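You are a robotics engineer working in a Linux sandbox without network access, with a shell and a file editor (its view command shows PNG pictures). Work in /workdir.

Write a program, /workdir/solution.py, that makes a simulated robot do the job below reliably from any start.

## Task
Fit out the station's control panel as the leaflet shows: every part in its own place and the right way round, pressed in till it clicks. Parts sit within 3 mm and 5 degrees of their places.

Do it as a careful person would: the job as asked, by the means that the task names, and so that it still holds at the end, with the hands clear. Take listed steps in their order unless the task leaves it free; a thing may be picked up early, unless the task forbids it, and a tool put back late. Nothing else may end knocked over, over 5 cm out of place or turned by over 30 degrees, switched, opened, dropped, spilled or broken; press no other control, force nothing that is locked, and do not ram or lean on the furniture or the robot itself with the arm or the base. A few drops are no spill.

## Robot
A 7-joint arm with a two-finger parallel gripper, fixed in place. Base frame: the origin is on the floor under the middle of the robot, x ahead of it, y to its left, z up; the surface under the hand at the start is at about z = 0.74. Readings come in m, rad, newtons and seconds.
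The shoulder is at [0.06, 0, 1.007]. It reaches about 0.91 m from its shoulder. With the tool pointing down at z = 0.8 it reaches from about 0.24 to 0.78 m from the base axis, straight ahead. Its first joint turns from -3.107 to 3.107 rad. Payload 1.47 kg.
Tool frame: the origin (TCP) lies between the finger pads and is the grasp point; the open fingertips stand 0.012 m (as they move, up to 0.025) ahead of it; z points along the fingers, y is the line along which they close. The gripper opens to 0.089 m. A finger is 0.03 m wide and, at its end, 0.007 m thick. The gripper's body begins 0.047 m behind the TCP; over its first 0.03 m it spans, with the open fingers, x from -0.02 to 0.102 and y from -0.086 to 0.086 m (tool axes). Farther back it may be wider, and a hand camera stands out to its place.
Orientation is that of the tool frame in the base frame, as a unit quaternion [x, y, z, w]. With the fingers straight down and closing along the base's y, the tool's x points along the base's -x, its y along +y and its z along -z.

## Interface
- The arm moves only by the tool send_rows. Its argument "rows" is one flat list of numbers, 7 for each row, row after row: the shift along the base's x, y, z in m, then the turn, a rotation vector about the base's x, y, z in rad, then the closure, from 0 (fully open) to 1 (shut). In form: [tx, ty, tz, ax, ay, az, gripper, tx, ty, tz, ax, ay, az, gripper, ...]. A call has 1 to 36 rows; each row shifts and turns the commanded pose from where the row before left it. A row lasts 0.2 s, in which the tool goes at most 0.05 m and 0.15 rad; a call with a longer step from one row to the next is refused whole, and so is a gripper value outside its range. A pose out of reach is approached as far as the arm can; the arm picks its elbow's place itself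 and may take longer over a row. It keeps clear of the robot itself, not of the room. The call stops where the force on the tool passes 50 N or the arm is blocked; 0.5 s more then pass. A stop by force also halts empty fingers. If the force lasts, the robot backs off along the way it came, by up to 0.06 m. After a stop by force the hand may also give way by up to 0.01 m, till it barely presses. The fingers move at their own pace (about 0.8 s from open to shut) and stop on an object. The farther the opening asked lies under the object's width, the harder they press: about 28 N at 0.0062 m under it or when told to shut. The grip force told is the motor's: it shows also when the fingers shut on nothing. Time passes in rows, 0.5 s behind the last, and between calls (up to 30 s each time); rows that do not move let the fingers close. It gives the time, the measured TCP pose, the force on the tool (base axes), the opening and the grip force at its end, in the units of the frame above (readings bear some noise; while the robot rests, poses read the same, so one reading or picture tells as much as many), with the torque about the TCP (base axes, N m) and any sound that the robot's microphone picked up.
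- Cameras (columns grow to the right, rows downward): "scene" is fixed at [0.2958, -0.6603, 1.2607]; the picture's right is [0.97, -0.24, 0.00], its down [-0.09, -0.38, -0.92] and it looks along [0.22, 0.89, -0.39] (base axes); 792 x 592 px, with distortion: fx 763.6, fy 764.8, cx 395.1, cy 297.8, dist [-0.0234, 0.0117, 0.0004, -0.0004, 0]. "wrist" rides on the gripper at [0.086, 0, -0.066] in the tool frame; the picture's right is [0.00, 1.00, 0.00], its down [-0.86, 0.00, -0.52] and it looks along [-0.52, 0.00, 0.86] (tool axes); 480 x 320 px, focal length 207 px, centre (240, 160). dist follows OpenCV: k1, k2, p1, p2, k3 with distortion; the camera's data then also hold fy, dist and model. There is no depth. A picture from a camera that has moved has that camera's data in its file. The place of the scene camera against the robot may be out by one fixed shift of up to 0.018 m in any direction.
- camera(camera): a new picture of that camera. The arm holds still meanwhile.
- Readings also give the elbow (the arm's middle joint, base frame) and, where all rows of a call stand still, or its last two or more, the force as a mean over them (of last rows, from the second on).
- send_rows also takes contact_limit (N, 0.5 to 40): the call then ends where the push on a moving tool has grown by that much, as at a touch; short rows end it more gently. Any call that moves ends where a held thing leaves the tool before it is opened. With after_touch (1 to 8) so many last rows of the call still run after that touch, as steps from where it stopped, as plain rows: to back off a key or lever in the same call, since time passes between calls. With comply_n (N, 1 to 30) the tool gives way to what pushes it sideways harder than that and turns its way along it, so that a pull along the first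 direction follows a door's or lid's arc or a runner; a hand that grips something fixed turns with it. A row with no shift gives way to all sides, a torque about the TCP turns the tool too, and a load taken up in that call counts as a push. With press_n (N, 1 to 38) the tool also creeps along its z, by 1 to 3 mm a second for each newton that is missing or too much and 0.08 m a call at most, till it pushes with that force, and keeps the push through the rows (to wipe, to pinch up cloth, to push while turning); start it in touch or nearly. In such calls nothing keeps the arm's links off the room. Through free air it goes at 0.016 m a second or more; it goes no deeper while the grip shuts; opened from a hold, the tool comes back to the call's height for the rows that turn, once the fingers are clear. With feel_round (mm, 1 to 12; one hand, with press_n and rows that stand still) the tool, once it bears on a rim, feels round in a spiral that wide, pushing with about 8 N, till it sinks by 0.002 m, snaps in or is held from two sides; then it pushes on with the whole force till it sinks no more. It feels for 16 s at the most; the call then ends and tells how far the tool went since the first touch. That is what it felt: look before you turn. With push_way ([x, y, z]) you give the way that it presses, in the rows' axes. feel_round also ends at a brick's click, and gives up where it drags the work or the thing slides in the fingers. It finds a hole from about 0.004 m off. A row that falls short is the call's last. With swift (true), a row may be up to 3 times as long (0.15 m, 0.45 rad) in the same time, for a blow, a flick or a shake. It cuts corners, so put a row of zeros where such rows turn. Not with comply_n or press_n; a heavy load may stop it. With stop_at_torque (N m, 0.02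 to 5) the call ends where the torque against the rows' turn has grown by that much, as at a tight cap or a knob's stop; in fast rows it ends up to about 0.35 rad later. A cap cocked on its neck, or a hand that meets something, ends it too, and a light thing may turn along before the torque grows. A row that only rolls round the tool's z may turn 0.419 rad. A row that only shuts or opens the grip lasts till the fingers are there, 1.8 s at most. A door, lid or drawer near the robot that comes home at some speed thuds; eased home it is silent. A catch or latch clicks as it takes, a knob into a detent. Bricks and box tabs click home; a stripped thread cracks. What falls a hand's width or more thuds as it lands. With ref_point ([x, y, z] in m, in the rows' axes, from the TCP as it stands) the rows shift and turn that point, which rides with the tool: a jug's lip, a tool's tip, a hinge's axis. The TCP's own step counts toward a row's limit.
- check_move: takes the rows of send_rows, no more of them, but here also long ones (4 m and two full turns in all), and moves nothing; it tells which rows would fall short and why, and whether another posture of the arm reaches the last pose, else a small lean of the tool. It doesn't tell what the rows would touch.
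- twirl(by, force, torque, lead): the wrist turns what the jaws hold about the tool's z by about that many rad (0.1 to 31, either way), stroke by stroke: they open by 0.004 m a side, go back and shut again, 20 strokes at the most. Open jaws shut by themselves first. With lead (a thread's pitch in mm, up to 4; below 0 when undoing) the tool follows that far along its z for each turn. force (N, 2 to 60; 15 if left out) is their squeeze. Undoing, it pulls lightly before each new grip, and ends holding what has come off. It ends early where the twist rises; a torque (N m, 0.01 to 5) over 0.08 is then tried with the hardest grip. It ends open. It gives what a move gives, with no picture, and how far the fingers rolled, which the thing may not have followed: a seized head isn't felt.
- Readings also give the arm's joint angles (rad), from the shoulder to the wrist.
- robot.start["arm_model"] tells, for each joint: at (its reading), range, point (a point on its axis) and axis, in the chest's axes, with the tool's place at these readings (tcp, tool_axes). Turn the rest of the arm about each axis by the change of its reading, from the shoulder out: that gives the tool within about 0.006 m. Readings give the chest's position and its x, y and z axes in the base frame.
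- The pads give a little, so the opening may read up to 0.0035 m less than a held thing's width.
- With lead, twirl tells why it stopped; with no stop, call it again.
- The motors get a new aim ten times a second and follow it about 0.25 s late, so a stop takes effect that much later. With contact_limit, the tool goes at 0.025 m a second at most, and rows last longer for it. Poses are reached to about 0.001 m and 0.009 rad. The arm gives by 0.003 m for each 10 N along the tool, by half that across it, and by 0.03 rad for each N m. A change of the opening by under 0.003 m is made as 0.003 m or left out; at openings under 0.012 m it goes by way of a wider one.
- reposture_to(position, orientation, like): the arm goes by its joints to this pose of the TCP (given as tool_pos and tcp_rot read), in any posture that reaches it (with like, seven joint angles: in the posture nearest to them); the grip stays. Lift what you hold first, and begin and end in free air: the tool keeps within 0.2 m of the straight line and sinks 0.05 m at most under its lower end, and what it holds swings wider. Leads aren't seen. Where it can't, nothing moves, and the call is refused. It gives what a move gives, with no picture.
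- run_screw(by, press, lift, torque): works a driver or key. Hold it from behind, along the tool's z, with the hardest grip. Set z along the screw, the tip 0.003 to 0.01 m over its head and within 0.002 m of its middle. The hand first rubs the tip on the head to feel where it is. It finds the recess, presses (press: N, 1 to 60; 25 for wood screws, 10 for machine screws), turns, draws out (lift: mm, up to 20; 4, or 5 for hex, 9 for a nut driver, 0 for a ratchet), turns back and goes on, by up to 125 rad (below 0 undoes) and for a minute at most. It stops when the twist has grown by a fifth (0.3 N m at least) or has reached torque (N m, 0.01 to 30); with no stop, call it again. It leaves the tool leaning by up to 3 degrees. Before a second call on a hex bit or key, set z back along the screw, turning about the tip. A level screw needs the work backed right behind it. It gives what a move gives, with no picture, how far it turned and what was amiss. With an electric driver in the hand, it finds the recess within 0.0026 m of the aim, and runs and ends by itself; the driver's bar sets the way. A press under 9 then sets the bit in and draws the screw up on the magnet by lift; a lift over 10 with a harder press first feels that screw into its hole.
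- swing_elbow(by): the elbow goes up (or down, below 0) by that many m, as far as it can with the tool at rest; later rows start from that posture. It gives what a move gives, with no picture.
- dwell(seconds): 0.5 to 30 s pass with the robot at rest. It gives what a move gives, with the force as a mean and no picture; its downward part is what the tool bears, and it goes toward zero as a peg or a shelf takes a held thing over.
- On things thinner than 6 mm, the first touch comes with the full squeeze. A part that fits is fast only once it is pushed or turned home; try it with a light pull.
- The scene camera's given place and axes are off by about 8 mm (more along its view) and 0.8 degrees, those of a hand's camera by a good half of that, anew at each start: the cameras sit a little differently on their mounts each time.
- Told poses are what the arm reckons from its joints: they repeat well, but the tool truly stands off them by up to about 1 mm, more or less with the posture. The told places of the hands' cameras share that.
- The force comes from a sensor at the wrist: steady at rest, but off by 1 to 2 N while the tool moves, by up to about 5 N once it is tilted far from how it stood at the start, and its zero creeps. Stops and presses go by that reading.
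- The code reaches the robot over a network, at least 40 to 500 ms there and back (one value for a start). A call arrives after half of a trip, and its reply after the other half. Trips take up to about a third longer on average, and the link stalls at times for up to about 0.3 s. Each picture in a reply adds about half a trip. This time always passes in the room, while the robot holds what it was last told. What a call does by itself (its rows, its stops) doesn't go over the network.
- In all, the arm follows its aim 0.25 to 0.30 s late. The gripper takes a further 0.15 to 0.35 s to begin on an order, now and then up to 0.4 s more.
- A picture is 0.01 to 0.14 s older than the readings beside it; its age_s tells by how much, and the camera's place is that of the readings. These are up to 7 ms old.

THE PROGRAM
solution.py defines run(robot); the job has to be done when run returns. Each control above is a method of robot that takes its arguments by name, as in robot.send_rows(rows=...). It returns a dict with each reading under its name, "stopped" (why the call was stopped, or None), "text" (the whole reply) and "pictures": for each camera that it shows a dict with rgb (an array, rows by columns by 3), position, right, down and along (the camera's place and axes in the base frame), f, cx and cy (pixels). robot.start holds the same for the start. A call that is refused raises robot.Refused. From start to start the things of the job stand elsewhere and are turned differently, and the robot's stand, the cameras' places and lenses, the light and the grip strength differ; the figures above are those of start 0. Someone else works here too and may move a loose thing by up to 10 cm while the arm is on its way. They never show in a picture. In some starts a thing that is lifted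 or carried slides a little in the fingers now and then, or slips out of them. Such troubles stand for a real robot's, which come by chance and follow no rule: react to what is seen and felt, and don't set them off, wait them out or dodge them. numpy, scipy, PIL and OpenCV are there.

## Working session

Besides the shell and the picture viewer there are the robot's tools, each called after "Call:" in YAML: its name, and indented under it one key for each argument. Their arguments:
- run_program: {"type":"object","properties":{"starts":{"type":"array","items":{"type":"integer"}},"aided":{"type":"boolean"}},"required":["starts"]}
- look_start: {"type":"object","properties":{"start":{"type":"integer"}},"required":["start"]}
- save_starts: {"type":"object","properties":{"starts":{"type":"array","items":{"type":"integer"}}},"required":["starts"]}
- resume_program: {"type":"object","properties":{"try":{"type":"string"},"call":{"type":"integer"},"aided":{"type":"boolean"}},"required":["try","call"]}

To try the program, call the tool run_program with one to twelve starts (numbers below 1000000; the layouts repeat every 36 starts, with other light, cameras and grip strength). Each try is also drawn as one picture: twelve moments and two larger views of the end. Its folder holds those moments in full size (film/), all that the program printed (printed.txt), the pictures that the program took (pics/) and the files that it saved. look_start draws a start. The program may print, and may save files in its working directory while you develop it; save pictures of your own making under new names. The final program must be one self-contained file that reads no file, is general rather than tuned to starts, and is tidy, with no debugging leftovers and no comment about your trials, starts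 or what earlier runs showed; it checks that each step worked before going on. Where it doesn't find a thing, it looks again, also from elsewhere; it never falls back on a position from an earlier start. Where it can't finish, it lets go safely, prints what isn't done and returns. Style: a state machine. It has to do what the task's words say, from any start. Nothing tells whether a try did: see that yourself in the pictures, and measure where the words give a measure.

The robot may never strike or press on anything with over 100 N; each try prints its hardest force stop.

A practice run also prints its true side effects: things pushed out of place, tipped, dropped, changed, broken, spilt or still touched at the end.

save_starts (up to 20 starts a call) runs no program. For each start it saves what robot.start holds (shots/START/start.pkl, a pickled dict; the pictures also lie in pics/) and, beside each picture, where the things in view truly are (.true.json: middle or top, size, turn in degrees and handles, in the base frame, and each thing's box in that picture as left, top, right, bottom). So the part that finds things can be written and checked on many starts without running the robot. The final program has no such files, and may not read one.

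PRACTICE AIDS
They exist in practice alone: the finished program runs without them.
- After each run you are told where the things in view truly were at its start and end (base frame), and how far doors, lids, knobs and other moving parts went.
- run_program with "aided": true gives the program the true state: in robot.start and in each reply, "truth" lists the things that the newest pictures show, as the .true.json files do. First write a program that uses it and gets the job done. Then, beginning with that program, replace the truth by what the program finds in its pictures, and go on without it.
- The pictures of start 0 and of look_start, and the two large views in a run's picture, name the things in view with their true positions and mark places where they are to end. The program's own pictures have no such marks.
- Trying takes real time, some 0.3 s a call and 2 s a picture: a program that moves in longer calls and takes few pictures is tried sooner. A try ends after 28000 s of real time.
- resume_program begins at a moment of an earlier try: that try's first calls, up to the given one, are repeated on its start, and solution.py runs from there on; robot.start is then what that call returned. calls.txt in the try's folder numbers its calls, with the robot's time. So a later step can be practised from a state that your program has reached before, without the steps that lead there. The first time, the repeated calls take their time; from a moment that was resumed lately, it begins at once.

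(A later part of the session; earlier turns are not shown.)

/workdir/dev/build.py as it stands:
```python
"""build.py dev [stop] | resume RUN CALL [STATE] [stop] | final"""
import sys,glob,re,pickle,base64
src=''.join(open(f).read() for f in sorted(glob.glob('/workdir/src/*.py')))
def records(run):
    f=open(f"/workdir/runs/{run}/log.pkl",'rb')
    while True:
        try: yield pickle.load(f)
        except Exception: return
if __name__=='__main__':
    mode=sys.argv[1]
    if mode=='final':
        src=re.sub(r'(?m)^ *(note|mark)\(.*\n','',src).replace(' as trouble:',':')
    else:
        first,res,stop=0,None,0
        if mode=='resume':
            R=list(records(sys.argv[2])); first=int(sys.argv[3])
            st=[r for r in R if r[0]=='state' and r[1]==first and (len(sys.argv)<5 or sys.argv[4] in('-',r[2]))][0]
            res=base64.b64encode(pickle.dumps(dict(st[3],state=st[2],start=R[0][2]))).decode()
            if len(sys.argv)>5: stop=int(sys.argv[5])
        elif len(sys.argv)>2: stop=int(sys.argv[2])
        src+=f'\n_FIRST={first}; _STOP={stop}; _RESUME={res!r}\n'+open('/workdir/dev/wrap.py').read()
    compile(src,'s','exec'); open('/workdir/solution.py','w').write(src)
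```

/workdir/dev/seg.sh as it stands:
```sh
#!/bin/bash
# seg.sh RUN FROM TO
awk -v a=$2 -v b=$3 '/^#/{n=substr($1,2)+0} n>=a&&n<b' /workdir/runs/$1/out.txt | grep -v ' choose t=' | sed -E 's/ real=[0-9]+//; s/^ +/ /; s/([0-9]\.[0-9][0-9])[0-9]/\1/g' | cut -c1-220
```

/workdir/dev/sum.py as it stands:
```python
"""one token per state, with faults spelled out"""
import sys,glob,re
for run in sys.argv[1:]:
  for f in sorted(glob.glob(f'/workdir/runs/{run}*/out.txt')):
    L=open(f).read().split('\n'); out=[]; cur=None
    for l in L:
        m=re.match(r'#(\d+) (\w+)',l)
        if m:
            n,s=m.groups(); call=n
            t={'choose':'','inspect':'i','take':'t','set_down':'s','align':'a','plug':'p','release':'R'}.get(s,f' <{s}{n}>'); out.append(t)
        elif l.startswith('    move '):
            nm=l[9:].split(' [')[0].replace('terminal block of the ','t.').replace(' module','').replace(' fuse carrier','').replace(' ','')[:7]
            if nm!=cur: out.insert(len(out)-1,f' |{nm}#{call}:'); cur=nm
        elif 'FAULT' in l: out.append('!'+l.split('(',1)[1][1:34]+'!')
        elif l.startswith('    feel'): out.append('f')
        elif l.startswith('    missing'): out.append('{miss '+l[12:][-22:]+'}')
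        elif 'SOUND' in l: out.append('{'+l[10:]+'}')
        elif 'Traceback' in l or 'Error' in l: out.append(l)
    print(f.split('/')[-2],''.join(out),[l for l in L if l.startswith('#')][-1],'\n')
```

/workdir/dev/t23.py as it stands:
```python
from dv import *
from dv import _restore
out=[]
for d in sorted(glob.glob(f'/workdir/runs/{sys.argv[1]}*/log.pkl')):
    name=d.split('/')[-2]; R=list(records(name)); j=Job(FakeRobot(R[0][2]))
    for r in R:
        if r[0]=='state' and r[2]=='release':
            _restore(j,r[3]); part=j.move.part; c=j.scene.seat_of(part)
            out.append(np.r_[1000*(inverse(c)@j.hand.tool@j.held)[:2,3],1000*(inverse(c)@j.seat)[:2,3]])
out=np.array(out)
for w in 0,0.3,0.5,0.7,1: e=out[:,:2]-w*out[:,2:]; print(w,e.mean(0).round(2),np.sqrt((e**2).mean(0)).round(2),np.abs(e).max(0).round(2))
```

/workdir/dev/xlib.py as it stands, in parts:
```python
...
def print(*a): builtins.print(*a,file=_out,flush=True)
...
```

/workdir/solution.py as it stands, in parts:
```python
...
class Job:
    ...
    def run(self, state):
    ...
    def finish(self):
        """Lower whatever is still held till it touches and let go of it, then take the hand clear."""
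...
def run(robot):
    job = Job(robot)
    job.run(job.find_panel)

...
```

Call:
run_program:
  starts: [1,2,44,46,50,52,53,54,55,56]

```text
start 1: the program ran to its end; ended at 1447 s after 714 calls; force stops 0; side effects: none; picture: runs/018_start1/film.png
truly, at the start (base frame, m): power module middle [0.195, 0.407, 0.761], turned 118.0 degrees; processor module middle [0.264, 0.6, 0.761], turned 152.0 degrees; input module middle [0.189, 0.547, 0.754], turned 31.0 degrees; output module middle [0.228, 0.79, 0.754], turned 86.0 degrees; analogue module middle [0.116, 0.472, 0.754], turned 52.0 degrees; end module middle [0.15, 0.672, 0.752], turned -23.0 degrees; orange terminal block middle [0.282, 0.3, 0.748], turned 156.0 degrees; green terminal block middle [0.804, 0.274, 0.748], turned -164.0 degrees; red terminal block middle [0.631, 0.29, 0.748], turned -156.0 degrees; blue terminal block middle [0.601, 0.2, 0.748], turned -151.0 degrees; memory card middle [0.385, 0.244, 0.76], turned -45.0 degrees; plug-in relay middle [0.579, 0.129, 0.751], turned -89.0 degrees; plug-in relay middle [0.533, 0.175, 0.751], turned 150.0 degrees; plug-in relay middle [0.559, 0.245, 0.751], turned -50.0 degrees; plug-in relay middle [0.694, 0.11, 0.751], turned -131.0 degrees; purple fuse carrier middle [0.79, 0.354, 0.747], turned 123.0 degrees
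truly, at the end (base frame, m): power module middle [0.399, 0.516, 0.797], turned -45.0 degrees; processor module middle [0.43, 0.485, 0.799], turned -45.0 degrees; input module middle [0.456, 0.459, 0.796], turned -45.0 degrees; output module middle [0.477, 0.437, 0.797], turned -45.0 degrees; analogue module middle [0.499, 0.416, 0.796], turned -45.0 degrees; end module middle [0.518, 0.397, 0.784], turned -45.0 degrees; orange terminal block middle [0.403, 0.52, 0.834], turned -45.0 degrees; green terminal block middle [0.46, 0.462, 0.834], turned -45.0 degrees; red terminal block middle [0.481, 0.441, 0.834], turned -45.0 degrees; blue terminal block middle [0.502, 0.42, 0.834], turned -45.0 degrees; memory card middle [0.434, 0.489, 0.837], turned -45.0 degrees; plug-in relay middle [0.391, 0.385, 0.792], turned -45.0 degrees; plug-in relay middle [0.302, 0.474, 0.792], turned -45.0 degrees; plug-in relay middle [0.361, 0.415, 0.792], turned -45.0 degrees; plug-in relay middle [0.332, 0.445, 0.792], turned -45.0 degrees; purple fuse carrier middle [0.428, 0.348, 0.781], turned -45.0 degrees
The panel is fitted out.

start 2: the program ran to its end; ended at 1640 s after 745 calls; force stops 0; side effects: none; picture: runs/018_start2/film.png
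truly, at the start (base frame, m): power module middle [0.267, 0.765, 0.761], turned -31.0 degrees; processor module middle [0.171, 0.706, 0.761], turned -29.0 degrees; input module middle [0.123, 0.469, 0.754], turned -126.0 degrees; output module middle [0.225, 0.526, 0.754], turned -5.0 degrees; analogue module middle [0.302, 0.626, 0.754], turned 159.0 degrees; end module middle [0.253, 0.341, 0.752], turned -7.0 degrees; orange terminal block middle [0.632, 0.281, 0.748], turned 9.0 degrees; green terminal block middle [0.692, 0.368, 0.748], turned 47.0 degrees; red terminal block middle [0.562, 0.154, 0.748], turned 122.0 degrees; blue terminal block middle [0.495, 0.164, 0.748], turned -20.0 degrees; memory card middle [0.385, 0.244, 0.76], turned -45.0 degrees; plug-in relay middle [0.596, 0.348, 0.751], turned -147.0 degrees; plug-in relay middle [0.524, 0.247, 0.751], turned -54.0 degrees; plug-in relay middle [0.735, 0.13, 0.751], turned -151.0 degrees; plug-in relay middle [0.648, 0.163, 0.751], turned 103.0 degrees; purple fuse carrier middle [0.798, 0.376, 0.747], turned 176.0 degrees
truly, at the end (base frame, m): power module middle [0.399, 0.516, 0.797], turned -45.0 degrees; processor module middle [0.43, 0.485, 0.799], turned -45.0 degrees; input module middle [0.456, 0.459, 0.797], turned -45.0 degrees; output module middle [0.477, 0.438, 0.796], turned -45.0 degrees; analogue module middle [0.499, 0.416, 0.796], turned -45.0 degrees; end module middle [0.518, 0.397, 0.784], turned -45.0 degrees; orange terminal block middle [0.402, 0.519, 0.834], turned -45.0 degrees; green terminal block middle [0.459, 0.462, 0.834], turned -45.0 degrees; red terminal block middle [0.481, 0.441, 0.834], turned -45.0 degrees; blue terminal block middle [0.502,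 0.42, 0.834], turned -45.0 degrees; memory card middle [0.434, 0.489, 0.837], turned -45.0 degrees; plug-in relay middle [0.391, 0.385, 0.792], turned -45.0 degrees; plug-in relay middle [0.332, 0.445, 0.792], turned -45.0 degrees; plug-in relay middle [0.361, 0.415, 0.792], turned -45.0 degrees; plug-in relay middle [0.302, 0.474, 0.792], turned -45.0 degrees; purple fuse carrier middle [0.428, 0.348, 0.781], turned -45.0 degrees
The panel is fitted out.

start 44: the program ran to its end; ended at 1590 s after 734 calls; force stops 0; side effects: none; picture: runs/018_start44/film.png
truly, at the start (base frame, m): power module middle [0.166, 0.604, 0.761], turned -81.0 degrees; processor module middle [0.387, 0.734, 0.761], turned -146.0 degrees; input module middle [0.252, 0.659, 0.754], turned 138.0 degrees; output module middle [0.363, 0.319, 0.754], turned -94.0 degrees; analogue module middle [0.245, 0.546, 0.754], turned 40.0 degrees; end module middle [0.194, 0.472, 0.752], turned 1.0 degrees; orange terminal block middle [0.488, 0.229, 0.748], turned 52.0 degrees; green terminal block middle [0.79, 0.312, 0.748], turned 79.0 degrees; red terminal block middle [0.582, 0.206, 0.748], turned 124.0 degrees; blue terminal block middle [0.541, 0.141, 0.748], turned 140.0 degrees; memory card middle [0.421, 0.279, 0.76], turned -45.0 degrees; plug-in relay middle [0.318, 0.404, 0.751], turned 123.0 degrees; plug-in relay middle [0.658, 0.273, 0.751], turned 50.0 degrees; plug-in relay middle [0.656, 0.358, 0.751], turned -80.0 degrees; plug-in relay middle [0.588, 0.316, 0.751], turned 136.0 degrees; purple fuse carrier middle [0.716, 0.222, 0.747], turned 42.0 degrees
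truly, at the end (base frame, m): power module middle [0.434, 0.551, 0.796], turned -45.0 degrees; processor module middle [0.466, 0.521, 0.799], turned -45.0 degrees; input module middle [0.492, 0.494, 0.796], turned -45.0 degrees; output module middle [0.513, 0.473, 0.796], turned -45.0 degrees; analogue module middle [0.534, 0.452, 0.796], turned -45.0 degrees; end module middle [0.554, 0.432, 0.784], turned -45.0 degrees; orange terminal block middle [0.438, 0.555, 0.834], turned -45.0 degrees; green terminal block middle [0.495, 0.498, 0.834], turned -45.0 degrees; red terminal block middle [0.516, 0.476, 0.834], turned -45.0 degrees; blue terminal block middle [0.537, 0.455, 0.834], turned -45.0 degrees; memory card middle [0.469, 0.524, 0.837], turned -45.0 degrees; plug-in relay middle [0.337, 0.51, 0.792], turned -45.0 degrees; plug-in relay middle [0.397, 0.45, 0.792], turned -45.0 degrees; plug-in relay middle [0.367, 0.48, 0.792], turned -45.0 degrees; plug-in relay middle [0.426, 0.421, 0.792], turned -45.0 degrees; purple fuse carrier middle [0.463, 0.384, 0.781], turned -46.0 degrees
The panel is fitted out.

start 46: the program ran to its end; ended at 1473 s after 684 calls; force stops 0; side effects: none; picture: runs/018_start46/film.png
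truly, at the start (base frame, m): power module middle [0.328, -0.143, 0.761], turned -5.0 degrees; processor module middle [0.447, 0.153, 0.761], turned -119.0 degrees; input module middle [0.675, 0.134, 0.754], turned 88.0 degrees; output module middle [0.467, 0.258, 0.754], turned -63.0 degrees; analogue module middle [0.462, 0.033, 0.754], turned 10.0 degrees; end module middle [0.342, 0.084, 0.752], turned 21.0 degrees; orange terminal block middle [0.364, -0.02, 0.748], turned -136.0 degrees; green terminal block middle [0.338, -0.537, 0.748], turned 145.0 degrees; red terminal block middle [0.357, -0.658, 0.748], turned 158.0 degrees; blue terminal block middle [0.309, -0.415, 0.748], turned -5.0 degrees; memory card middle [0.345, -0.25, 0.76], turned -90.0 degrees; plug-in relay middle [0.462, -0.445, 0.751], turned -52.0 degrees; plug-in relay middle [0.355, -0.315, 0.751], turned 7.0 degrees; plug-in relay middle [0.498, -0.378, 0.751], turned -108.0 degrees; plug-in relay middle [0.615, -0.378, 0.751], turned 80.0 degrees; purple fuse carrier middle [0.294, -0.279, 0.747], turned 84.0 degrees
truly, at the end (base frame, m): power module middle [0.547, -0.067, 0.796], turned -90.0 degrees; processor module middle [0.547, -0.111, 0.799], turned -90.0 degrees; input module middle [0.547, -0.148, 0.796], turned -90.0 degrees; output module middle [0.547, -0.178, 0.796], turned -90.0 degrees; analogue module middle [0.547, -0.208, 0.796], turned -90.0 degrees; end module middle [0.547, -0.236, 0.783], turned -90.0 degrees; orange terminal block middle [0.552, -0.067, 0.834], turned -90.0 degrees; green terminal block middle [0.552, -0.148, 0.834], turned -90.0 degrees; red terminal block middle [0.552, -0.178, 0.834], turned -90.0 degrees; blue terminal block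 middle [0.552, -0.208, 0.834], turned -90.0 degrees; memory card middle [0.552, -0.111, 0.837], turned -90.0 degrees; plug-in relay middle [0.449, -0.07, 0.792], turned -90.0 degrees; plug-in relay middle [0.449, -0.112, 0.792], turned -90.0 degrees; plug-in relay middle [0.449, -0.154, 0.792], turned -90.0 degrees; plug-in relay middle [0.449, -0.028, 0.792], turned -90.0 degrees; purple fuse carrier middle [0.449, -0.206, 0.781], turned -89.0 degrees
The panel is fitted out.

start 50: the program ran to its end; ended at 1657 s after 716 calls; force stops 0; side effects: none; picture: runs/018_start50/film.png
truly, at the start (base frame, m): power module middle [0.217, 0.584, 0.761], turned -83.0 degrees; processor module middle [0.168, 0.449, 0.761], turned -135.0 degrees; input module middle [0.323, 0.665, 0.754], turned 164.0 degrees; output module middle [0.412, 0.58, 0.754], turned 122.0 degrees; analogue module middle [0.333, 0.26, 0.754], turned 165.0 degrees; end module middle [0.276, 0.434, 0.752], turned 135.0 degrees; orange terminal block middle [0.687, 0.387, 0.748], turned 132.0 degrees; green terminal block middle [0.588, 0.158, 0.748], turned 2.0 degrees; red terminal block middle [0.665, 0.125, 0.748], turned 88.0 degrees; blue terminal block middle [0.768, 0.16, 0.748], turned 85.0 degrees; memory card middle [0.456, 0.173, 0.76], turned -45.0 degrees; plug-in relay middle [0.694, -0.101, 0.751], turned -155.0 degrees; plug-in relay middle [0.806, 0.078, 0.751], turned -142.0 degrees; plug-in relay middle [0.637, 0.246, 0.751], turned -130.0 degrees; plug-in relay middle [0.499, 0.142, 0.751], turned -118.0 degrees; purple fuse carrier middle [0.674, 0.026, 0.747], turned -130.0 degrees
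truly, at the end (base frame, m): power module middle [0.47, 0.445, 0.796], turned -45.0 degrees; processor module middle [0.501, 0.414, 0.799], turned -45.0 degrees; input module middle [0.527, 0.388, 0.796], turned -45.0 degrees; output module middle [0.548, 0.367, 0.797], turned -45.0 degrees; analogue module middle [0.569, 0.346, 0.796], turned -45.0 degrees; end module middle [0.589, 0.326, 0.784], turned -45.0 degrees; orange terminal block middle [0.473, 0.449, 0.834], turned -45.0 degrees; green terminal block middle [0.531, 0.392, 0.834], turned -45.0 degrees; red terminal block middle [0.552, 0.37, 0.834], turned -45.0 degrees; blue terminal block middle [0.573, 0.349, 0.834], turned -45.0 degrees; memory card middle [0.504, 0.418, 0.837], turned -45.0 degrees; plug-in relay middle [0.373, 0.404, 0.792], turned -45.0 degrees; plug-in relay middle [0.462, 0.315, 0.792], turned -45.0 degrees; plug-in relay middle [0.402, 0.374, 0.792], turned -45.0 degrees; plug-in relay middle [0.432, 0.344, 0.792], turned -45.0 degrees; purple fuse carrier middle [0.499, 0.278, 0.781], turned -45.0 degrees
The panel is fitted out.

start 52: the program ran to its end; ended at 1712 s after 814 calls; force stops 0; side effects: none; picture: runs/018_start52/film.png
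truly, at the start (base frame, m): power module middle [0.715, 0.15, 0.761], turned 140.0 degrees; processor module middle [0.459, 0.342, 0.761], turned -40.0 degrees; input module middle [0.359, 0.116, 0.754], turned -179.0 degrees; output module middle [0.342, 0.268, 0.754], turned 1.0 degrees; analogue module middle [0.615, 0.193, 0.754], turned 44.0 degrees; end module middle [0.315, 0.185, 0.752], turned 117.0 degrees; orange terminal block middle [0.655, -0.214, 0.748], turned 74.0 degrees; green terminal block middle [0.533, -0.318, 0.748], turned 33.0 degrees; red terminal block middle [0.534, -0.244, 0.748], turned 122.0 degrees; blue terminal block middle [0.387, -0.285, 0.748], turned -126.0 degrees; memory card middle [0.345, -0.15, 0.76], turned -90.0 degrees; plug-in relay middle [0.345, 0.016, 0.751], turned 65.0 degrees; plug-in relay middle [0.529, -0.431, 0.751], turned 17.0 degrees; plug-in relay middle [0.342, -0.08, 0.751], turned -151.0 degrees; plug-in relay middle [0.385, -0.36, 0.751], turned -180.0 degrees; purple fuse carrier middle [0.626, -0.292, 0.747], turned -175.0 degrees
truly, at the end (base frame, m): power module middle [0.547, 0.033, 0.796], turned -90.0 degrees; processor module middle [0.547, -0.011, 0.799], turned -90.0 degrees; input module middle [0.547, -0.048, 0.796], turned -90.0 degrees; output module middle [0.547, -0.078, 0.796], turned -90.0 degrees; analogue module middle [0.547, -0.108, 0.796], turned -90.0 degrees; end module middle [0.547, -0.136, 0.783], turned -90.0 degrees; orange terminal block middle [0.552, 0.033, 0.834], turned -90.0 degrees; green terminal block middle [0.552, -0.048, 0.834], turned -90.0 degrees; red terminal block middle [0.552, -0.078, 0.834], turned -90.0 degrees; blue terminal block middle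 [0.552, -0.108, 0.834], turned -90.0 degrees; memory card middle [0.552, -0.011, 0.837], turned -90.0 degrees; plug-in relay middle [0.449, 0.03, 0.792], turned -90.0 degrees; plug-in relay middle [0.449, -0.054, 0.792], turned -90.0 degrees; plug-in relay middle [0.449, -0.012, 0.792], turned -90.0 degrees; plug-in relay middle [0.449, 0.072, 0.792], turned -90.0 degrees; purple fuse carrier middle [0.449, -0.106, 0.781], turned -90.0 degrees
The panel is fitted out.

start 53: the program ran to its end; ended at 1777 s after 736 calls; force stops 0; side effects: none; picture: runs/018_start53/film.png
truly, at the start (base frame, m): power module middle [0.664, 0.332, 0.761], turned 47.0 degrees; processor module middle [0.339, 0.301, 0.761], turned 67.0 degrees; input module middle [0.448, 0.249, 0.754], turned -68.0 degrees; output module middle [0.462, 0.451, 0.754], turned -99.0 degrees; analogue module middle [0.304, 0.148, 0.754], turned 75.0 degrees; end module middle [0.575, 0.251, 0.752], turned -7.0 degrees; orange terminal block middle [0.311, -0.268, 0.748], turned -25.0 degrees; green terminal block middle [0.278, -0.397, 0.748], turned 1.0 degrees; red terminal block middle [0.37, -0.249, 0.748], turned -37.0 degrees; blue terminal block middle [0.252, -0.225, 0.748], turned 132.0 degrees; memory card middle [0.295, -0.1, 0.76], turned -90.0 degrees; plug-in relay middle [0.293, -0.152, 0.751], turned 105.0 degrees; plug-in relay middle [0.581, -0.385, 0.751], turned -11.0 degrees; plug-in relay middle [0.373, -0.366, 0.751], turned 155.0 degrees; plug-in relay middle [0.546, -0.316, 0.751], turned 14.0 degrees; purple fuse carrier middle [0.49, -0.235, 0.747], turned -15.0 degrees
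truly, at the end (base frame, m): power module middle [0.497, 0.083, 0.796], turned -90.0 degrees; processor module middle [0.497, 0.039, 0.799], turned -90.0 degrees; input module middle [0.497, 0.002, 0.796], turned -90.0 degrees; output module middle [0.497, -0.028, 0.797], turned -90.0 degrees; analogue module middle [0.497, -0.058, 0.796], turned -90.0 degrees; end module middle [0.497, -0.086, 0.783], turned -90.0 degrees; orange terminal block middle [0.502, 0.083, 0.834], turned -90.0 degrees; green terminal block middle [0.502, 0.002, 0.834], turned -90.0 degrees; red terminal block middle [0.502, -0.028, 0.834], turned -90.0 degrees; blue terminal block middle [0.502, -0.058, 0.834], turned -90.0 degrees; memory card middle [0.502, 0.039, 0.837], turned -90.0 degrees; plug-in relay middle [0.399, 0.038, 0.792], turned -90.0 degrees; plug-in relay middle [0.399, 0.08, 0.792], turned -90.0 degrees; plug-in relay middle [0.399, 0.122, 0.792], turned -90.0 degrees; plug-in relay middle [0.399, -0.004, 0.792], turned -90.0 degrees; purple fuse carrier middle [0.399, -0.056, 0.781], turned -90.0 degrees
The panel is fitted out.

start 54: the program ran to its end; ended at 1455 s after 691 calls; force stops 0; side effects: none; picture: runs/018_start54/film.png
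truly, at the start (base frame, m): power module middle [0.352, 0.32, 0.761], turned -143.0 degrees; processor module middle [0.443, 0.314, 0.761], turned -94.0 degrees; input module middle [0.394, 0.446, 0.754], turned -154.0 degrees; output module middle [0.375, 0.223, 0.754], turned -126.0 degrees; analogue module middle [0.604, 0.373, 0.754], turned 110.0 degrees; end module middle [0.369, 0.125, 0.752], turned 98.0 degrees; orange terminal block middle [0.47, -0.246, 0.748], turned -168.0 degrees; green terminal block middle [0.313, -0.219, 0.748], turned -179.0 degrees; red terminal block middle [0.471, -0.37, 0.748], turned 70.0 degrees; blue terminal block middle [0.585, -0.234, 0.748], turned -146.0 degrees; memory card middle [0.345, -0.05, 0.76], turned -90.0 degrees; plug-in relay middle [0.388, -0.263, 0.751], turned -134.0 degrees; plug-in relay middle [0.351, -0.416, 0.751], turned 155.0 degrees; plug-in relay middle [0.528, -0.156, 0.751], turned 143.0 degrees; plug-in relay middle [0.648, -0.32, 0.751], turned -29.0 degrees; purple fuse carrier middle [0.653, -0.381, 0.747], turned -130.0 degrees
truly, at the end (base frame, m): power module middle [0.547, 0.133, 0.797], turned -90.0 degrees; processor module middle [0.547, 0.089, 0.799], turned -90.0 degrees; input module middle [0.547, 0.052, 0.797], turned -90.0 degrees; output module middle [0.547, 0.022, 0.796], turned -90.0 degrees; analogue module middle [0.547, -0.008, 0.796], turned -90.0 degrees; end module middle [0.547, -0.036, 0.783], turned -90.0 degrees; orange terminal block middle [0.552, 0.133, 0.834], turned -90.0 degrees; green terminal block middle [0.552, 0.052, 0.834], turned -90.0 degrees; red terminal block middle [0.552, 0.022, 0.834], turned -90.0 degrees; blue terminal block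 middle [0.552, -0.008, 0.834], turned -90.0 degrees; memory card middle [0.552, 0.09, 0.838], turned -90.0 degrees; plug-in relay middle [0.449, 0.046, 0.792], turned -90.0 degrees; plug-in relay middle [0.449, 0.13, 0.792], turned -90.0 degrees; plug-in relay middle [0.449, 0.088, 0.792], turned -90.0 degrees; plug-in relay middle [0.449, 0.172, 0.792], turned -90.0 degrees; purple fuse carrier middle [0.449, -0.006, 0.781], turned -90.0 degrees
The panel is fitted out.

start 55: the program ran to its end; ended at 1725 s after 909 calls; force stops 0; side effects: none; picture: runs/018_start55/film.png
truly, at the start (base frame, m): power module middle [0.339, 0.228, 0.761], turned -93.0 degrees; processor module middle [0.149, 0.505, 0.761], turned 75.0 degrees; input module middle [0.295, 0.608, 0.754], turned 147.0 degrees; output module middle [0.103, 0.417, 0.754], turned -142.0 degrees; analogue module middle [0.164, 0.344, 0.754], turned -45.0 degrees; end module middle [0.158, 0.637, 0.752], turned -72.0 degrees; orange terminal block middle [0.655, 0.293, 0.748], turned 150.0 degrees; green terminal block middle [0.758, 0.008, 0.748], turned -83.0 degrees; red terminal block middle [0.661, 0.074, 0.748], turned -26.0 degrees; blue terminal block middle [0.705, -0.04, 0.748], turned 39.0 degrees; memory card middle [0.385, 0.173, 0.76], turned -45.0 degrees; plug-in relay middle [0.375, 0.078, 0.751], turned 164.0 degrees; plug-in relay middle [0.73, 0.131, 0.751], turned -15.0 degrees; plug-in relay middle [0.642, 0.154, 0.751], turned -73.0 degrees; plug-in relay middle [0.568, 0.179, 0.751], turned 158.0 degrees; purple fuse carrier middle [0.646, -0.097, 0.747], turned 53.0 degrees
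truly, at the end (base frame, m): power module middle [0.399, 0.445, 0.796], turned -45.0 degrees; processor module middle [0.43, 0.414, 0.799], turned -45.0 degrees; input module middle [0.456, 0.388, 0.797], turned -45.0 degrees; output module middle [0.477, 0.367, 0.796], turned -45.0 degrees; analogue module middle [0.499, 0.346, 0.796], turned -46.0 degrees; end module middle [0.518, 0.326, 0.784], turned -45.0 degrees; orange terminal block middle [0.402, 0.449, 0.834], turned -45.0 degrees; green terminal block middle [0.46, 0.392, 0.834], turned -45.0 degrees; red terminal block middle [0.481, 0.37, 0.834], turned -45.0 degrees; blue terminal block middle [0.502, 0.349, 0.834], turned -45.0 degrees; memory card middle [0.433, 0.418, 0.837], turned -45.0 degrees; plug-in relay middle [0.302, 0.404, 0.792], turned -45.0 degrees; plug-in relay middle [0.331, 0.374, 0.792], turned -45.0 degrees; plug-in relay middle [0.391, 0.315, 0.792], turned -45.0 degrees; plug-in relay middle [0.361, 0.344, 0.792], turned -45.0 degrees; purple fuse carrier middle [0.428, 0.278, 0.781], turned -45.0 degrees
Not fitted: yellow fuse carrier

start 56: the program ran to its end; ended at 1457 s after 691 calls; force stops 0; side effects: none; picture: runs/018_start56/film.png
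truly, at the start (base frame, m): power module middle [0.297, 0.441, 0.761], turned 71.0 degrees; processor module middle [0.204, 0.554, 0.761], turned -55.0 degrees; input module middle [0.373, 0.688, 0.754], turned -50.0 degrees; output module middle [0.205, 0.343, 0.754], turned 95.0 degrees; analogue module middle [0.343, 0.214, 0.754], turned 106.0 degrees; end module middle [0.21, 0.653, 0.752], turned -144.0 degrees; orange terminal block middle [0.631, 0.229, 0.748], turned 8.0 degrees; green terminal block middle [0.563, 0.031, 0.748], turned -121.0 degrees; red terminal block middle [0.553, 0.154, 0.748], turned -147.0 degrees; blue terminal block middle [0.627, -0.041, 0.748], turned -81.0 degrees; memory card middle [0.421, 0.138, 0.76], turned -45.0 degrees; plug-in relay middle [0.787, 0.181, 0.751], turned -171.0 degrees; plug-in relay middle [0.688, 0.267, 0.751], turned -38.0 degrees; plug-in relay middle [0.672, 0.171, 0.751], turned 159.0 degrees; plug-in relay middle [0.727, 0.216, 0.751], turned 47.0 degrees; purple fuse carrier middle [0.495, 0.083, 0.747], turned 80.0 degrees
truly, at the end (base frame, m): power module middle [0.434, 0.41, 0.796], turned -45.0 degrees; processor module middle [0.465, 0.379, 0.799], turned -45.0 degrees; input module middle [0.492, 0.353, 0.796], turned -45.0 degrees; output module middle [0.513, 0.331, 0.796], turned -45.0 degrees; analogue module middle [0.534, 0.31, 0.797], turned -45.0 degrees; end module middle [0.554, 0.29, 0.784], turned -45.0 degrees; orange terminal block middle [0.438, 0.414, 0.834], turned -45.0 degrees; green terminal block middle [0.495, 0.356, 0.834], turned -45.0 degrees; red terminal block middle [0.516, 0.335, 0.834], turned -45.0 degrees; blue terminal block middle [0.538, 0.314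, 0.834], turned -45.0 degrees; memory card middle [0.469, 0.383, 0.837], turned -45.0 degrees; plug-in relay middle [0.426, 0.279, 0.792], turned -45.0 degrees; plug-in relay middle [0.397, 0.309, 0.792], turned -45.0 degrees; plug-in relay middle [0.367, 0.339, 0.792], turned -45.0 degrees; plug-in relay middle [0.337, 0.368, 0.792], turned -45.0 degrees; purple fuse carrier middle [0.463, 0.242, 0.781], turned -45.0 degrees
The panel is fitted out.
```

```bash
cd /workdir && python dev/build.py final && cp solution.py dev/final_v1.py && cat > dev/odd.py <<'E'
"""only the parts whose handling was unusual"""
import sys,subprocess,re
for l in subprocess.run(['python','/workdir/dev/sum.py']+sys.argv[1:],capture_output=True,text=True).stdout.split('\n'):
    if not l: continue
    P=l.split(' |'); odd=[re.sub(r'stopped in row \d+: ','',p) for p in P[1:] if not re.fullmatch(r'[\w.]+#\d+:(i+ts){0,2}i+tapR( <finish.*)?',p)]
    head=P[0].split(); print(head[0],*(head[1:] if len(head)>4 else []),' |'.join(odd)[:900])
E
python dev/odd.py 018; python dev/slips.py 018 | grep -v carries | cut -c1-170; grep -c "NO LOW" runs/018*/out.txt | cut -d: -f2 | tr '\n' ' '
```

```text
018_start1 output#131:itsitsita!the held thing! <recover160> <search162>itsitapR |analogu#197:itsita!the held thing ! <recover217> <search219>itsitsitapR |yellow#638:its!the held thing ! <recover644> <search646>itapR
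018_start2 power#34:i <search36>itsitsitapR |output#161:itsita!the held thing ! <recover180> <search182>ita!the held thing ! <recover194> <search196>itapR |purple#582:itsits!the held thing! <recover600> <search602>its!the held thing ! <recover619> <search621>its!the held thing! <recover634> <search636>itsitsitapR
018_start44 process#80:its!fell short')! <recover92> <put_away94>siiiitsitapR |analogu#199:itsitap <try_pull224>ap <try_pull235> <put_away237>sitap <try_pull257>apR |relay3#502:it!the held thing ! <recover507> <search509>itsitsitapR |purple#593:itsitsita!the held thing! <recover623> <search625>itapR
018_start46 analogu#176:its!the held thing! <recover182> <search184>itsitapR |t.outpu#341:its!the held thing! <recover347> <search349>itsitapR |white#635:its!the held thing! <recover641> <search643>itsitapR <finish683> #683 finish t=1470 real=1125 
018_start50 output#143:itsitsitap <try_pull179>apR |relay3#475:its!the held thing! <recover481> <search483>itsitsitapR |yellow#620:itsits!the held thing! <recover637> <search639>itsitsitapR
018_start52 power#33:i <search35>itsitsiitapR |process#85:its!the held thing! <recover91> <search93>itsitsitapR |t.input#306:itsitap <try_pull333>ap <try_pull344> <put_away346>sitapR |relay2#485:itsitap <try_pull511>a!the part met something over its s! <recover516>a!the part met something over its s! <recover521>a!the part met something over its s! <recover526> <put_away528>sitap <try_pull548> <put_away550>sitapR |relay3#574:itsitsita!the held thing! <recover604> <search606>itapR |yellow#711:itsits!the held thing! <recover728> <search730>itapR |white#754:its!the held thing ! <recover760> <search762>itsitsitapR <finish813> #813 finish t=1710 real=1298 
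018_start53 power#33:itsiitsiitsitapR |t.outpu#355:itsits!the held thing ! <recover377> <search379>iitapR |white#680:itsita!the held thing! <recover699> <search701>itapR <finish735> #735 finish t=1774 real=1258 
018_start54 power#28:ii <search32>iiiitsiitsitapR |t.outpu#301:it!the fingers did not close on the ! <recover306> <search308>{miss he output module -3.00}itsitapR
018_start55 process#62:itsitsita!the held thing! <recover90> <search92>itapR |yellow#569:its!the held thing ! <recover575> <search577>itsitsitsitsitsitsitsitsitsitsitsitsitsitsitsitsitsitsitsitsitsitsitsitsitsitsits
018_start56 
018_start1 160 align output modul row 10 31 v [0.13 0.11 0.05] w 0.69 h 0.15 margin 0.255 land [-0.092  0.014] [-0. -1. -0.] pan [-0.15  0.05]
018_start1 217 align analogue mod row 7 16 v [0.16 0.15 0.15] w 0.23 h 0.156 margin 0.273 land [-0.168  0.215] [-1. -0. -0.] pan [-0.1   0.02]
018_start1 644 set_down yellow fuse  row 8 20 v [0.05 0.05 0.05] w 0.68 h 0.065 margin 0.174 land [-0.097  0.052] [0. 0. 1.] pan [ 0.28 -0.07]
018_start2 180 align output modul row 6 33 v [0.12 0.07 0.07] w 0.68 h 0.093 margin 0.242 land [-0.026  0.02 ] [0. 0. 1.] pan [-0.27 -0.01]
018_start2 194 align output modul row 5 30 v [0.08 0.07 0.07] w 0.7 h 0.093 margin 0.241 land [-0.027  0.021] [0. 0. 1.] pan [-0.27 -0.01]
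018_start2 600 set_down purple fuse  row 10 26 v [0. 0. 0.] w 0.69 h 0.064 margin 0.219 land [0.003 0.075] [0. 1. 0.] pan [0.26 0.05]
018_start2 619 set_down purple fuse  row 8 20 v [0.02 0.02 0.02] w 0.67 h 0.054 margin 0.185 land [0.007 0.013] [0. 1. 0.] pan [0.23 0.09]
018_start2 634 set_down purple fuse  row 12 16 v [0.02 0.02 0.02] w 0.61 h 0.055 margin 0.214 land [0.003 0.016] [0. 1. 0.] pan [0.25 0.06]
018_start44 507 take relay 3 row 3 3 v [0.13 0.   0.  ] w 0.0 h 0.051 margin 0.246 land [-0.001  0.003] [1. 0. 0.] pan [ 0.27 -0.  ]
018_start44 623 align purple fuse  row 16 25 v [0.09 0.08 0.08] w 0.7 h 0.097 margin 0.202 land [ 0.027 -0.018] [0. 0. 1.] pan [ 0.14 -0.05]
018_start46 182 set_down analogue mod row 16 16 v [0. 0. 0.] w 0.0 h 0.054 margin 0.203 land [-0.013 -0.003] [1. 0. 0.] pan [-0.23 -0.05]
018_start46 347 set_down terminal blo row 15 15 v [0. 0. 0.] w 0.0 h 0.052 margin 0.19 land [0.002 0.003] [1. 0. 0.] pan [ 0.41 -0.06]
018_start46 641 set_down white fuse c row 31 32 v [0.01 0.   0.  ] w 0.0 h 0.054 margin 0.21 land [ 0.001 -0.009] [1. 0. 0.] pan [-0.3   0.09]
018_start50 481 set_down relay 3 row 19 31 v [0.04 0.04 0.04] w 0.69 h 0.071 margin 0.198 land [-0.008  0.049] [1. 0. 0.] pan [ 0.23 -0.05]
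018_start50 637 set_down yellow fuse  row 14 29 v [0. 0. 0.] w 0.68 h 0.064 margin 0.181 land [0.047 0.1  ] [1. 0. 0.] pan [ 0.4  -0.07]
018_start52 91 set_down processor mo row 11 29 v [0.02 0.03 0.04] w 0.69 h 0.081 margin 0.225 land [0.079 0.026] [1. 0. 0.] pan [-0.42 -0.02]
018_start52 604 align relay 3 row 12 20 v [0.17 0.17 0.17] w 0.34 h 0.099 margin 0.197 land [ 0.005 -0.082] [0. 0. 1.] pan [ 0.12 -0.05]
018_start52 728 set_down yellow fuse  row 16 29 v [0. 0. 0.] w 0.69 h 0.065 margin 0.274 land [0.066 0.035] [0. 0. 1.] pan [0.41 0.05]
018_start52 760 set_down white fuse c row 5 22 v [0.01 0.01 0.01] w 0.67 h 0.052 margin 0.181 land [ 0.007 -0.   ] [1. 0. 0.] pan [0.31 0.14]
018_start53 377 set_down terminal blo row 7 26 v [0.08 0.06 0.06] w 0.69 h 0.073 margin 0.208 land [0.014 0.052] [-0. -0. -1.] pan [ 0.33 -0.04]
018_start53 699 align white fuse c row 15 20 v [0.11 0.12 0.11] w 0.64 h 0.092 margin 0.196 land [ 0.013 -0.053] [0. 0. 1.] pan [ 0.16 -0.05]
018_start55 90 align processor mo row 10 29 v [0.07 0.05 0.05] w 0.69 h 0.094 margin 0.243 land [-0.022  0.018] [0. 0. 1.] pan [-0.2  -0.01]
018_start55 575 set_down yellow fuse  row 5 23 v [0.04 0.04 0.04] w 0.68 h 0.065 margin 0.169 land [ 0.004 -0.019] [-0. -0. -1.] pan [ 0.28 -0.08]
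0 1 1 0 1 0 2 0 3 3 
```

```bash
cd /workdir && f(){ bash dev/seg.sh $1 $2 $3 | grep "grip\|seat\|touch\|press\|eased\|pull \|travel\|FAULT" | sed -E 's/\[-?[0-9. -]+\] (False|True)$/\1/' | cut -c1-110; echo; }; f 018_start44 213 268 | grep -v "press 1[08]"; f 018_start52 322 344 | grep -v "press 10"; f 018_start52 499 528; python dev/t23.py 018
```

```text
 travel 2 [0.00 0.00] [0.95 0.75 -0.32 1.23 0.23 1.2 1.42]
 grip 3.13 [0.22 -0.27 -1.50] -1.54 [0.51 0.55 0.41 0.31 0.38 0.3 0.37 0.53 0.28] SLID
 seat [-0.02 -0.00 -0.11] 0.84 off [-1.01 0.96 72.52] [-0.33 1.66 -0.03]
 grip 2.06 [-0.48 0.17 -1.63] 4.15 [0.64 0.44 0.3 0.37 0.42 0.38 0.31 0.52 0.49] 
 seat [0.04 0.17 -0.01] 0.76 off [0.04 0.61 11.56] [0.11 -0.01 -0.01]
 touch False
 eased [-0.01 0.47 9.56] [0.36 -0.03 -0.00] [1.5 1.8 4.4]
#224 try_pull t=499
 pull False None
 travel 3 [0 0.00] [0.96 0.73 -0.32 1.25 0.2 1.18 1.44]
 grip 1.71 [-0.14 0.07 -1.57] 3.42 [0.7 0.52 0.36] 
 seat [-0.08 0.21 -0.16] 0.82 off [-0.44 0.03 74.13] [0.03 0.19 0.05]
 grip 2.06 [-0.51 0.14 -1.61] 4.28 [0.66 0.44 0.29] 
 seat [0.00 0.13 0.05] 0.75 off [0.21 -0.42 12.14] [-0.26 -0.29 0.01]
 touch False
 eased [-0.85 -0.54 9.25] [0.34 -0.28 0.01] [2.5 1.9 4.5]
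#235 try_pull t=519
 pull False None
 travel 3 [0.00 0.00] [1.16 0.88 0.11 1.19 -0.1 1.04 0.23]
 grip 9.53 [-0.22 0.24 -6.16] 1.69 [0.39 0.45 0.51 0.18 0.18 0.18 0.2 0.13 0.47] SLID
 travel 1 [0 0.00] [1.16 0.89 0.12 1.08 -0.1 1.17 0.23]
 travel 2 [0 0.00] [0.93 0.74 -0.28 1.24 0.2 1.19 1.43]
 grip 0.80 [0.21 0.01 0.24] 0.22 [0.68 0.47 0.21] 
 seat [-0.04 0.06 -0.10] 0.80 off [0.70 -0.05 73.84] [-0.10 -0.31 -0.00]
 grip 0.95 [-0.44 -0.01 0.58] 0.68 [0.63 0.36 0.25 0.51 0.5 0.32 0.29 0.3 0.52] 
 seat [-0.06 0.12 -0.01] 0.78 off [0.48 0.20 11.65] [-0.10 -0.31 0.01]
 touch False
 eased [1.60 0.76 7.28] [0.06 -0.12 0.01] [1.8 2.3 4.7]
#257 try_pull t=565
 pull False None
 travel 3 [0 0.00] [0.92 0.74 -0.26 1.24 0.19 1.18 1.43]
 grip 0.81 [0.22 0.01 0.23] 0.25 [0.69 0.47 0.21] 
 seat [-0.02 -0.08 -0.11] 0.83 off [0.48 0.14 73.97] [0.21 -0.18 0.01]
 grip 0.98 [-0.46 0.01 0.58] 0.75 [0.63 0.35 0.26 0.18 0.26 0.35 0.53 0.34 0.52] 
 seat [0.02 0.27 -0.01] 0.75 off [0.35 0.64 11.67] [0.21 -0.18 0.03]
 touch False
 eased [-0.82 -0.27 -0.69] [0.48 0.05 0.02] [3.9 4.4 3.3]

 travel 2 [0.00 0.00] [-0.35 0.18 0.27 2.07 -0.07 0.9 1.52]
 grip 0.88 [0.33 -0.12 0.28] 0.28 [0.9 0.44 0.39] 
 seat [0.14 0.15 -0.06] 0.68 off [-0.32 0.07 23.08] [-0.08 -0.15 0.34]
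 grip 1.04 [0.25 -0.11 0.60] -0.41 [0.88 0.43 0.4] 
 seat [0.06 -0.00 -0.14] 0.66 off [-0.28 0.45 8.96] [-0.07 -0.15 -0.16]
 touch False
 press 18 [-0.08 1.17 4.66] [0.08 -0.15 -0.16] False
 eased [0.09 -0.59 2.16] [0.24 0.00 -0.08] [1.4 0.5 1.6]
#333 try_pull t=735
 pull False None
 travel 3 [0 0.00] [-0.34 0.18 0.26 2.06 -0.07 0.91 1.52]
 grip 0.89 [0.31 -0.12 0.35] 0.0517 [0.89 0.4 0.29] 
 seat [-0.25 0.1 -0.04] 0.68 off [0.35 0.19 22.27] [-0.32 -0.07 -0.25]
 grip 1.06 [0.23 -0.11 0.65] -0.45 [0.87 0.4 0.37] 
 seat [-0.10 0.05 0.00] 0.64 off [0.01 -0.26 9.21] [-0.32 -0.07 -0.17]
 touch False
 press 18 [-0.32 1.64 4.51] [0.08 -0.15 0.47] False
 eased [-0.48 0.52 4.11] [0.32 -0.07 0.14] [0.8 -0.6 3.3]

 travel 2 [0.00 0.00] [0.24 -0.04 -0.16 2.51 -0.01 0.67 1.66]
 grip 6.34 [0.13 -0.18 -4.09] -3.52 [0.43 0.88 0.89] SLID
 seat [0.13 -0.15 -0.06] 0.86 off [-0.45 -0.12 14.62] [-0.24 3.43 0.03]
 grip 0.0884 [-0.08 -0.04 0.12] -0.19 [0.9 0.69 0.22] 
 seat [0.06 -0.23 -0.12] 0.87 off [0.91 0.15 10.49] [-0.00 -0.05 -0.05]
 touch False
 press 10 [0.47 0.61 7.69] [-0.16 0.11 0.02] False
 press 18 [0.47 0.85 7.69] [-0.00 0.11 0.11] False
 eased [0.80 -0.81 7.69] [0.15 -0.04 0.03] [-0.5 1.6 4]
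#511 try_pull t=1096
 pull False None
 travel 3 [0.00 0.00] [0.25 -0.05 -0.14 2.51 -0.1 0.69 1.76]
 grip? [0.14 0.43 0.45 0.39 0.4 0.29 0.29 0.45 0.45]
 seat [-0.02 -0.07 -0.00] 0.89 off [-0.63 -0.08 19.87] [0.08 0.19 0.01]
 FAULT Fault('the part met something over its seat')
 travel 3 [0 0.00] [0.23 -0.04 -0.12 2.5 -0.11 0.69 1.76]
 grip? [0.18 0.36 0.46 0.39 0.41 0.33 0.33 0.41 0.45]
 seat [0.02 -0.11 -0.00] 0.87 off [-0.19 -0.07 19.37] [-0.08 -0.13 -0.01]
 FAULT Fault('the part met something over its seat')
 travel 3 [0.00 0.00] [0.22 -0.05 -0.11 2.51 -0.11 0.69 1.76]
 grip? [0.17 0.36 0.47 0.38 0.4 0.33 0.3 0.4 0.44]
 seat [0.05 -0.17 -0.02] 0.86 off [-0.12 -0.10 19.59] [0.15 -0.05 -0.01]
 FAULT Fault('the part met something over its seat')

0 [-0.11  0.08] [0.46 0.24] [1.45 0.93]
0.3 [-0.11  0.09] [0.45 0.23] [1.42 0.91]
0.5 [-0.11  0.1 ] [0.44 0.24] [1.41 0.9 ]
0.7 [-0.11  0.1 ] [0.44 0.24] [1.39 0.89]
1 [-0.12  0.11] [0.44 0.25] [1.36 0.86]
```

```bash
cd /workdir && ls && wc -l src/* && cat dev/build.py
```

```text
dev
pics
runs
shots
solution.py
src
start0
tools_a.py
v
   70 src/a_head.py
  201 src/b_shapes.py
  260 src/c_vision.py
  188 src/d_find.py
  169 src/e_arm.py
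  118 src/f_room.py
  232 src/g_scene.py
  191 src/h_plan.py
  363 src/i_job.py
 1792 total
"""build.py dev [stop] | resume RUN CALL [STATE] [stop] | final"""
import sys,glob,re,pickle,base64
src=''.join(open(f).read() for f in sorted(glob.glob('/workdir/src/*.py')))
def records(run):
    f=open(f"/workdir/runs/{run}/log.pkl",'rb')
    while True:
        try: yield pickle.load(f)
        except Exception: return
if __name__=='__main__':
    mode=sys.argv[1]
    if mode=='final':
        src=re.sub(r'(?m)^ *(note|mark)\(.*\n','',src).replace(' as trouble:',':')
    else:
        first,res,stop=0,None,0
        if mode=='resume':
            R=list(records(sys.argv[2])); first=int(sys.argv[3])
            st=[r for r in R if r[0]=='state' and r[1]==first and (len(sys.argv)<5 or sys.argv[4] in('-',r[2]))][0]
            res=base64.b64encode(pickle.dumps(dict(st[3],state=st[2],start=R[0][2]))).decode()
            if len(sys.argv)>5: stop=int(sys.argv[5])
        elif len(sys.argv)>2: stop=int(sys.argv[2])
        src+=f'\n_FIRST={first}; _STOP={stop}; _RESUME={res!r}\n'+open('/workdir/dev/wrap.py').read()
    compile(src,'s','exec'); open('/workdir/solution.py','w').write(src)
```

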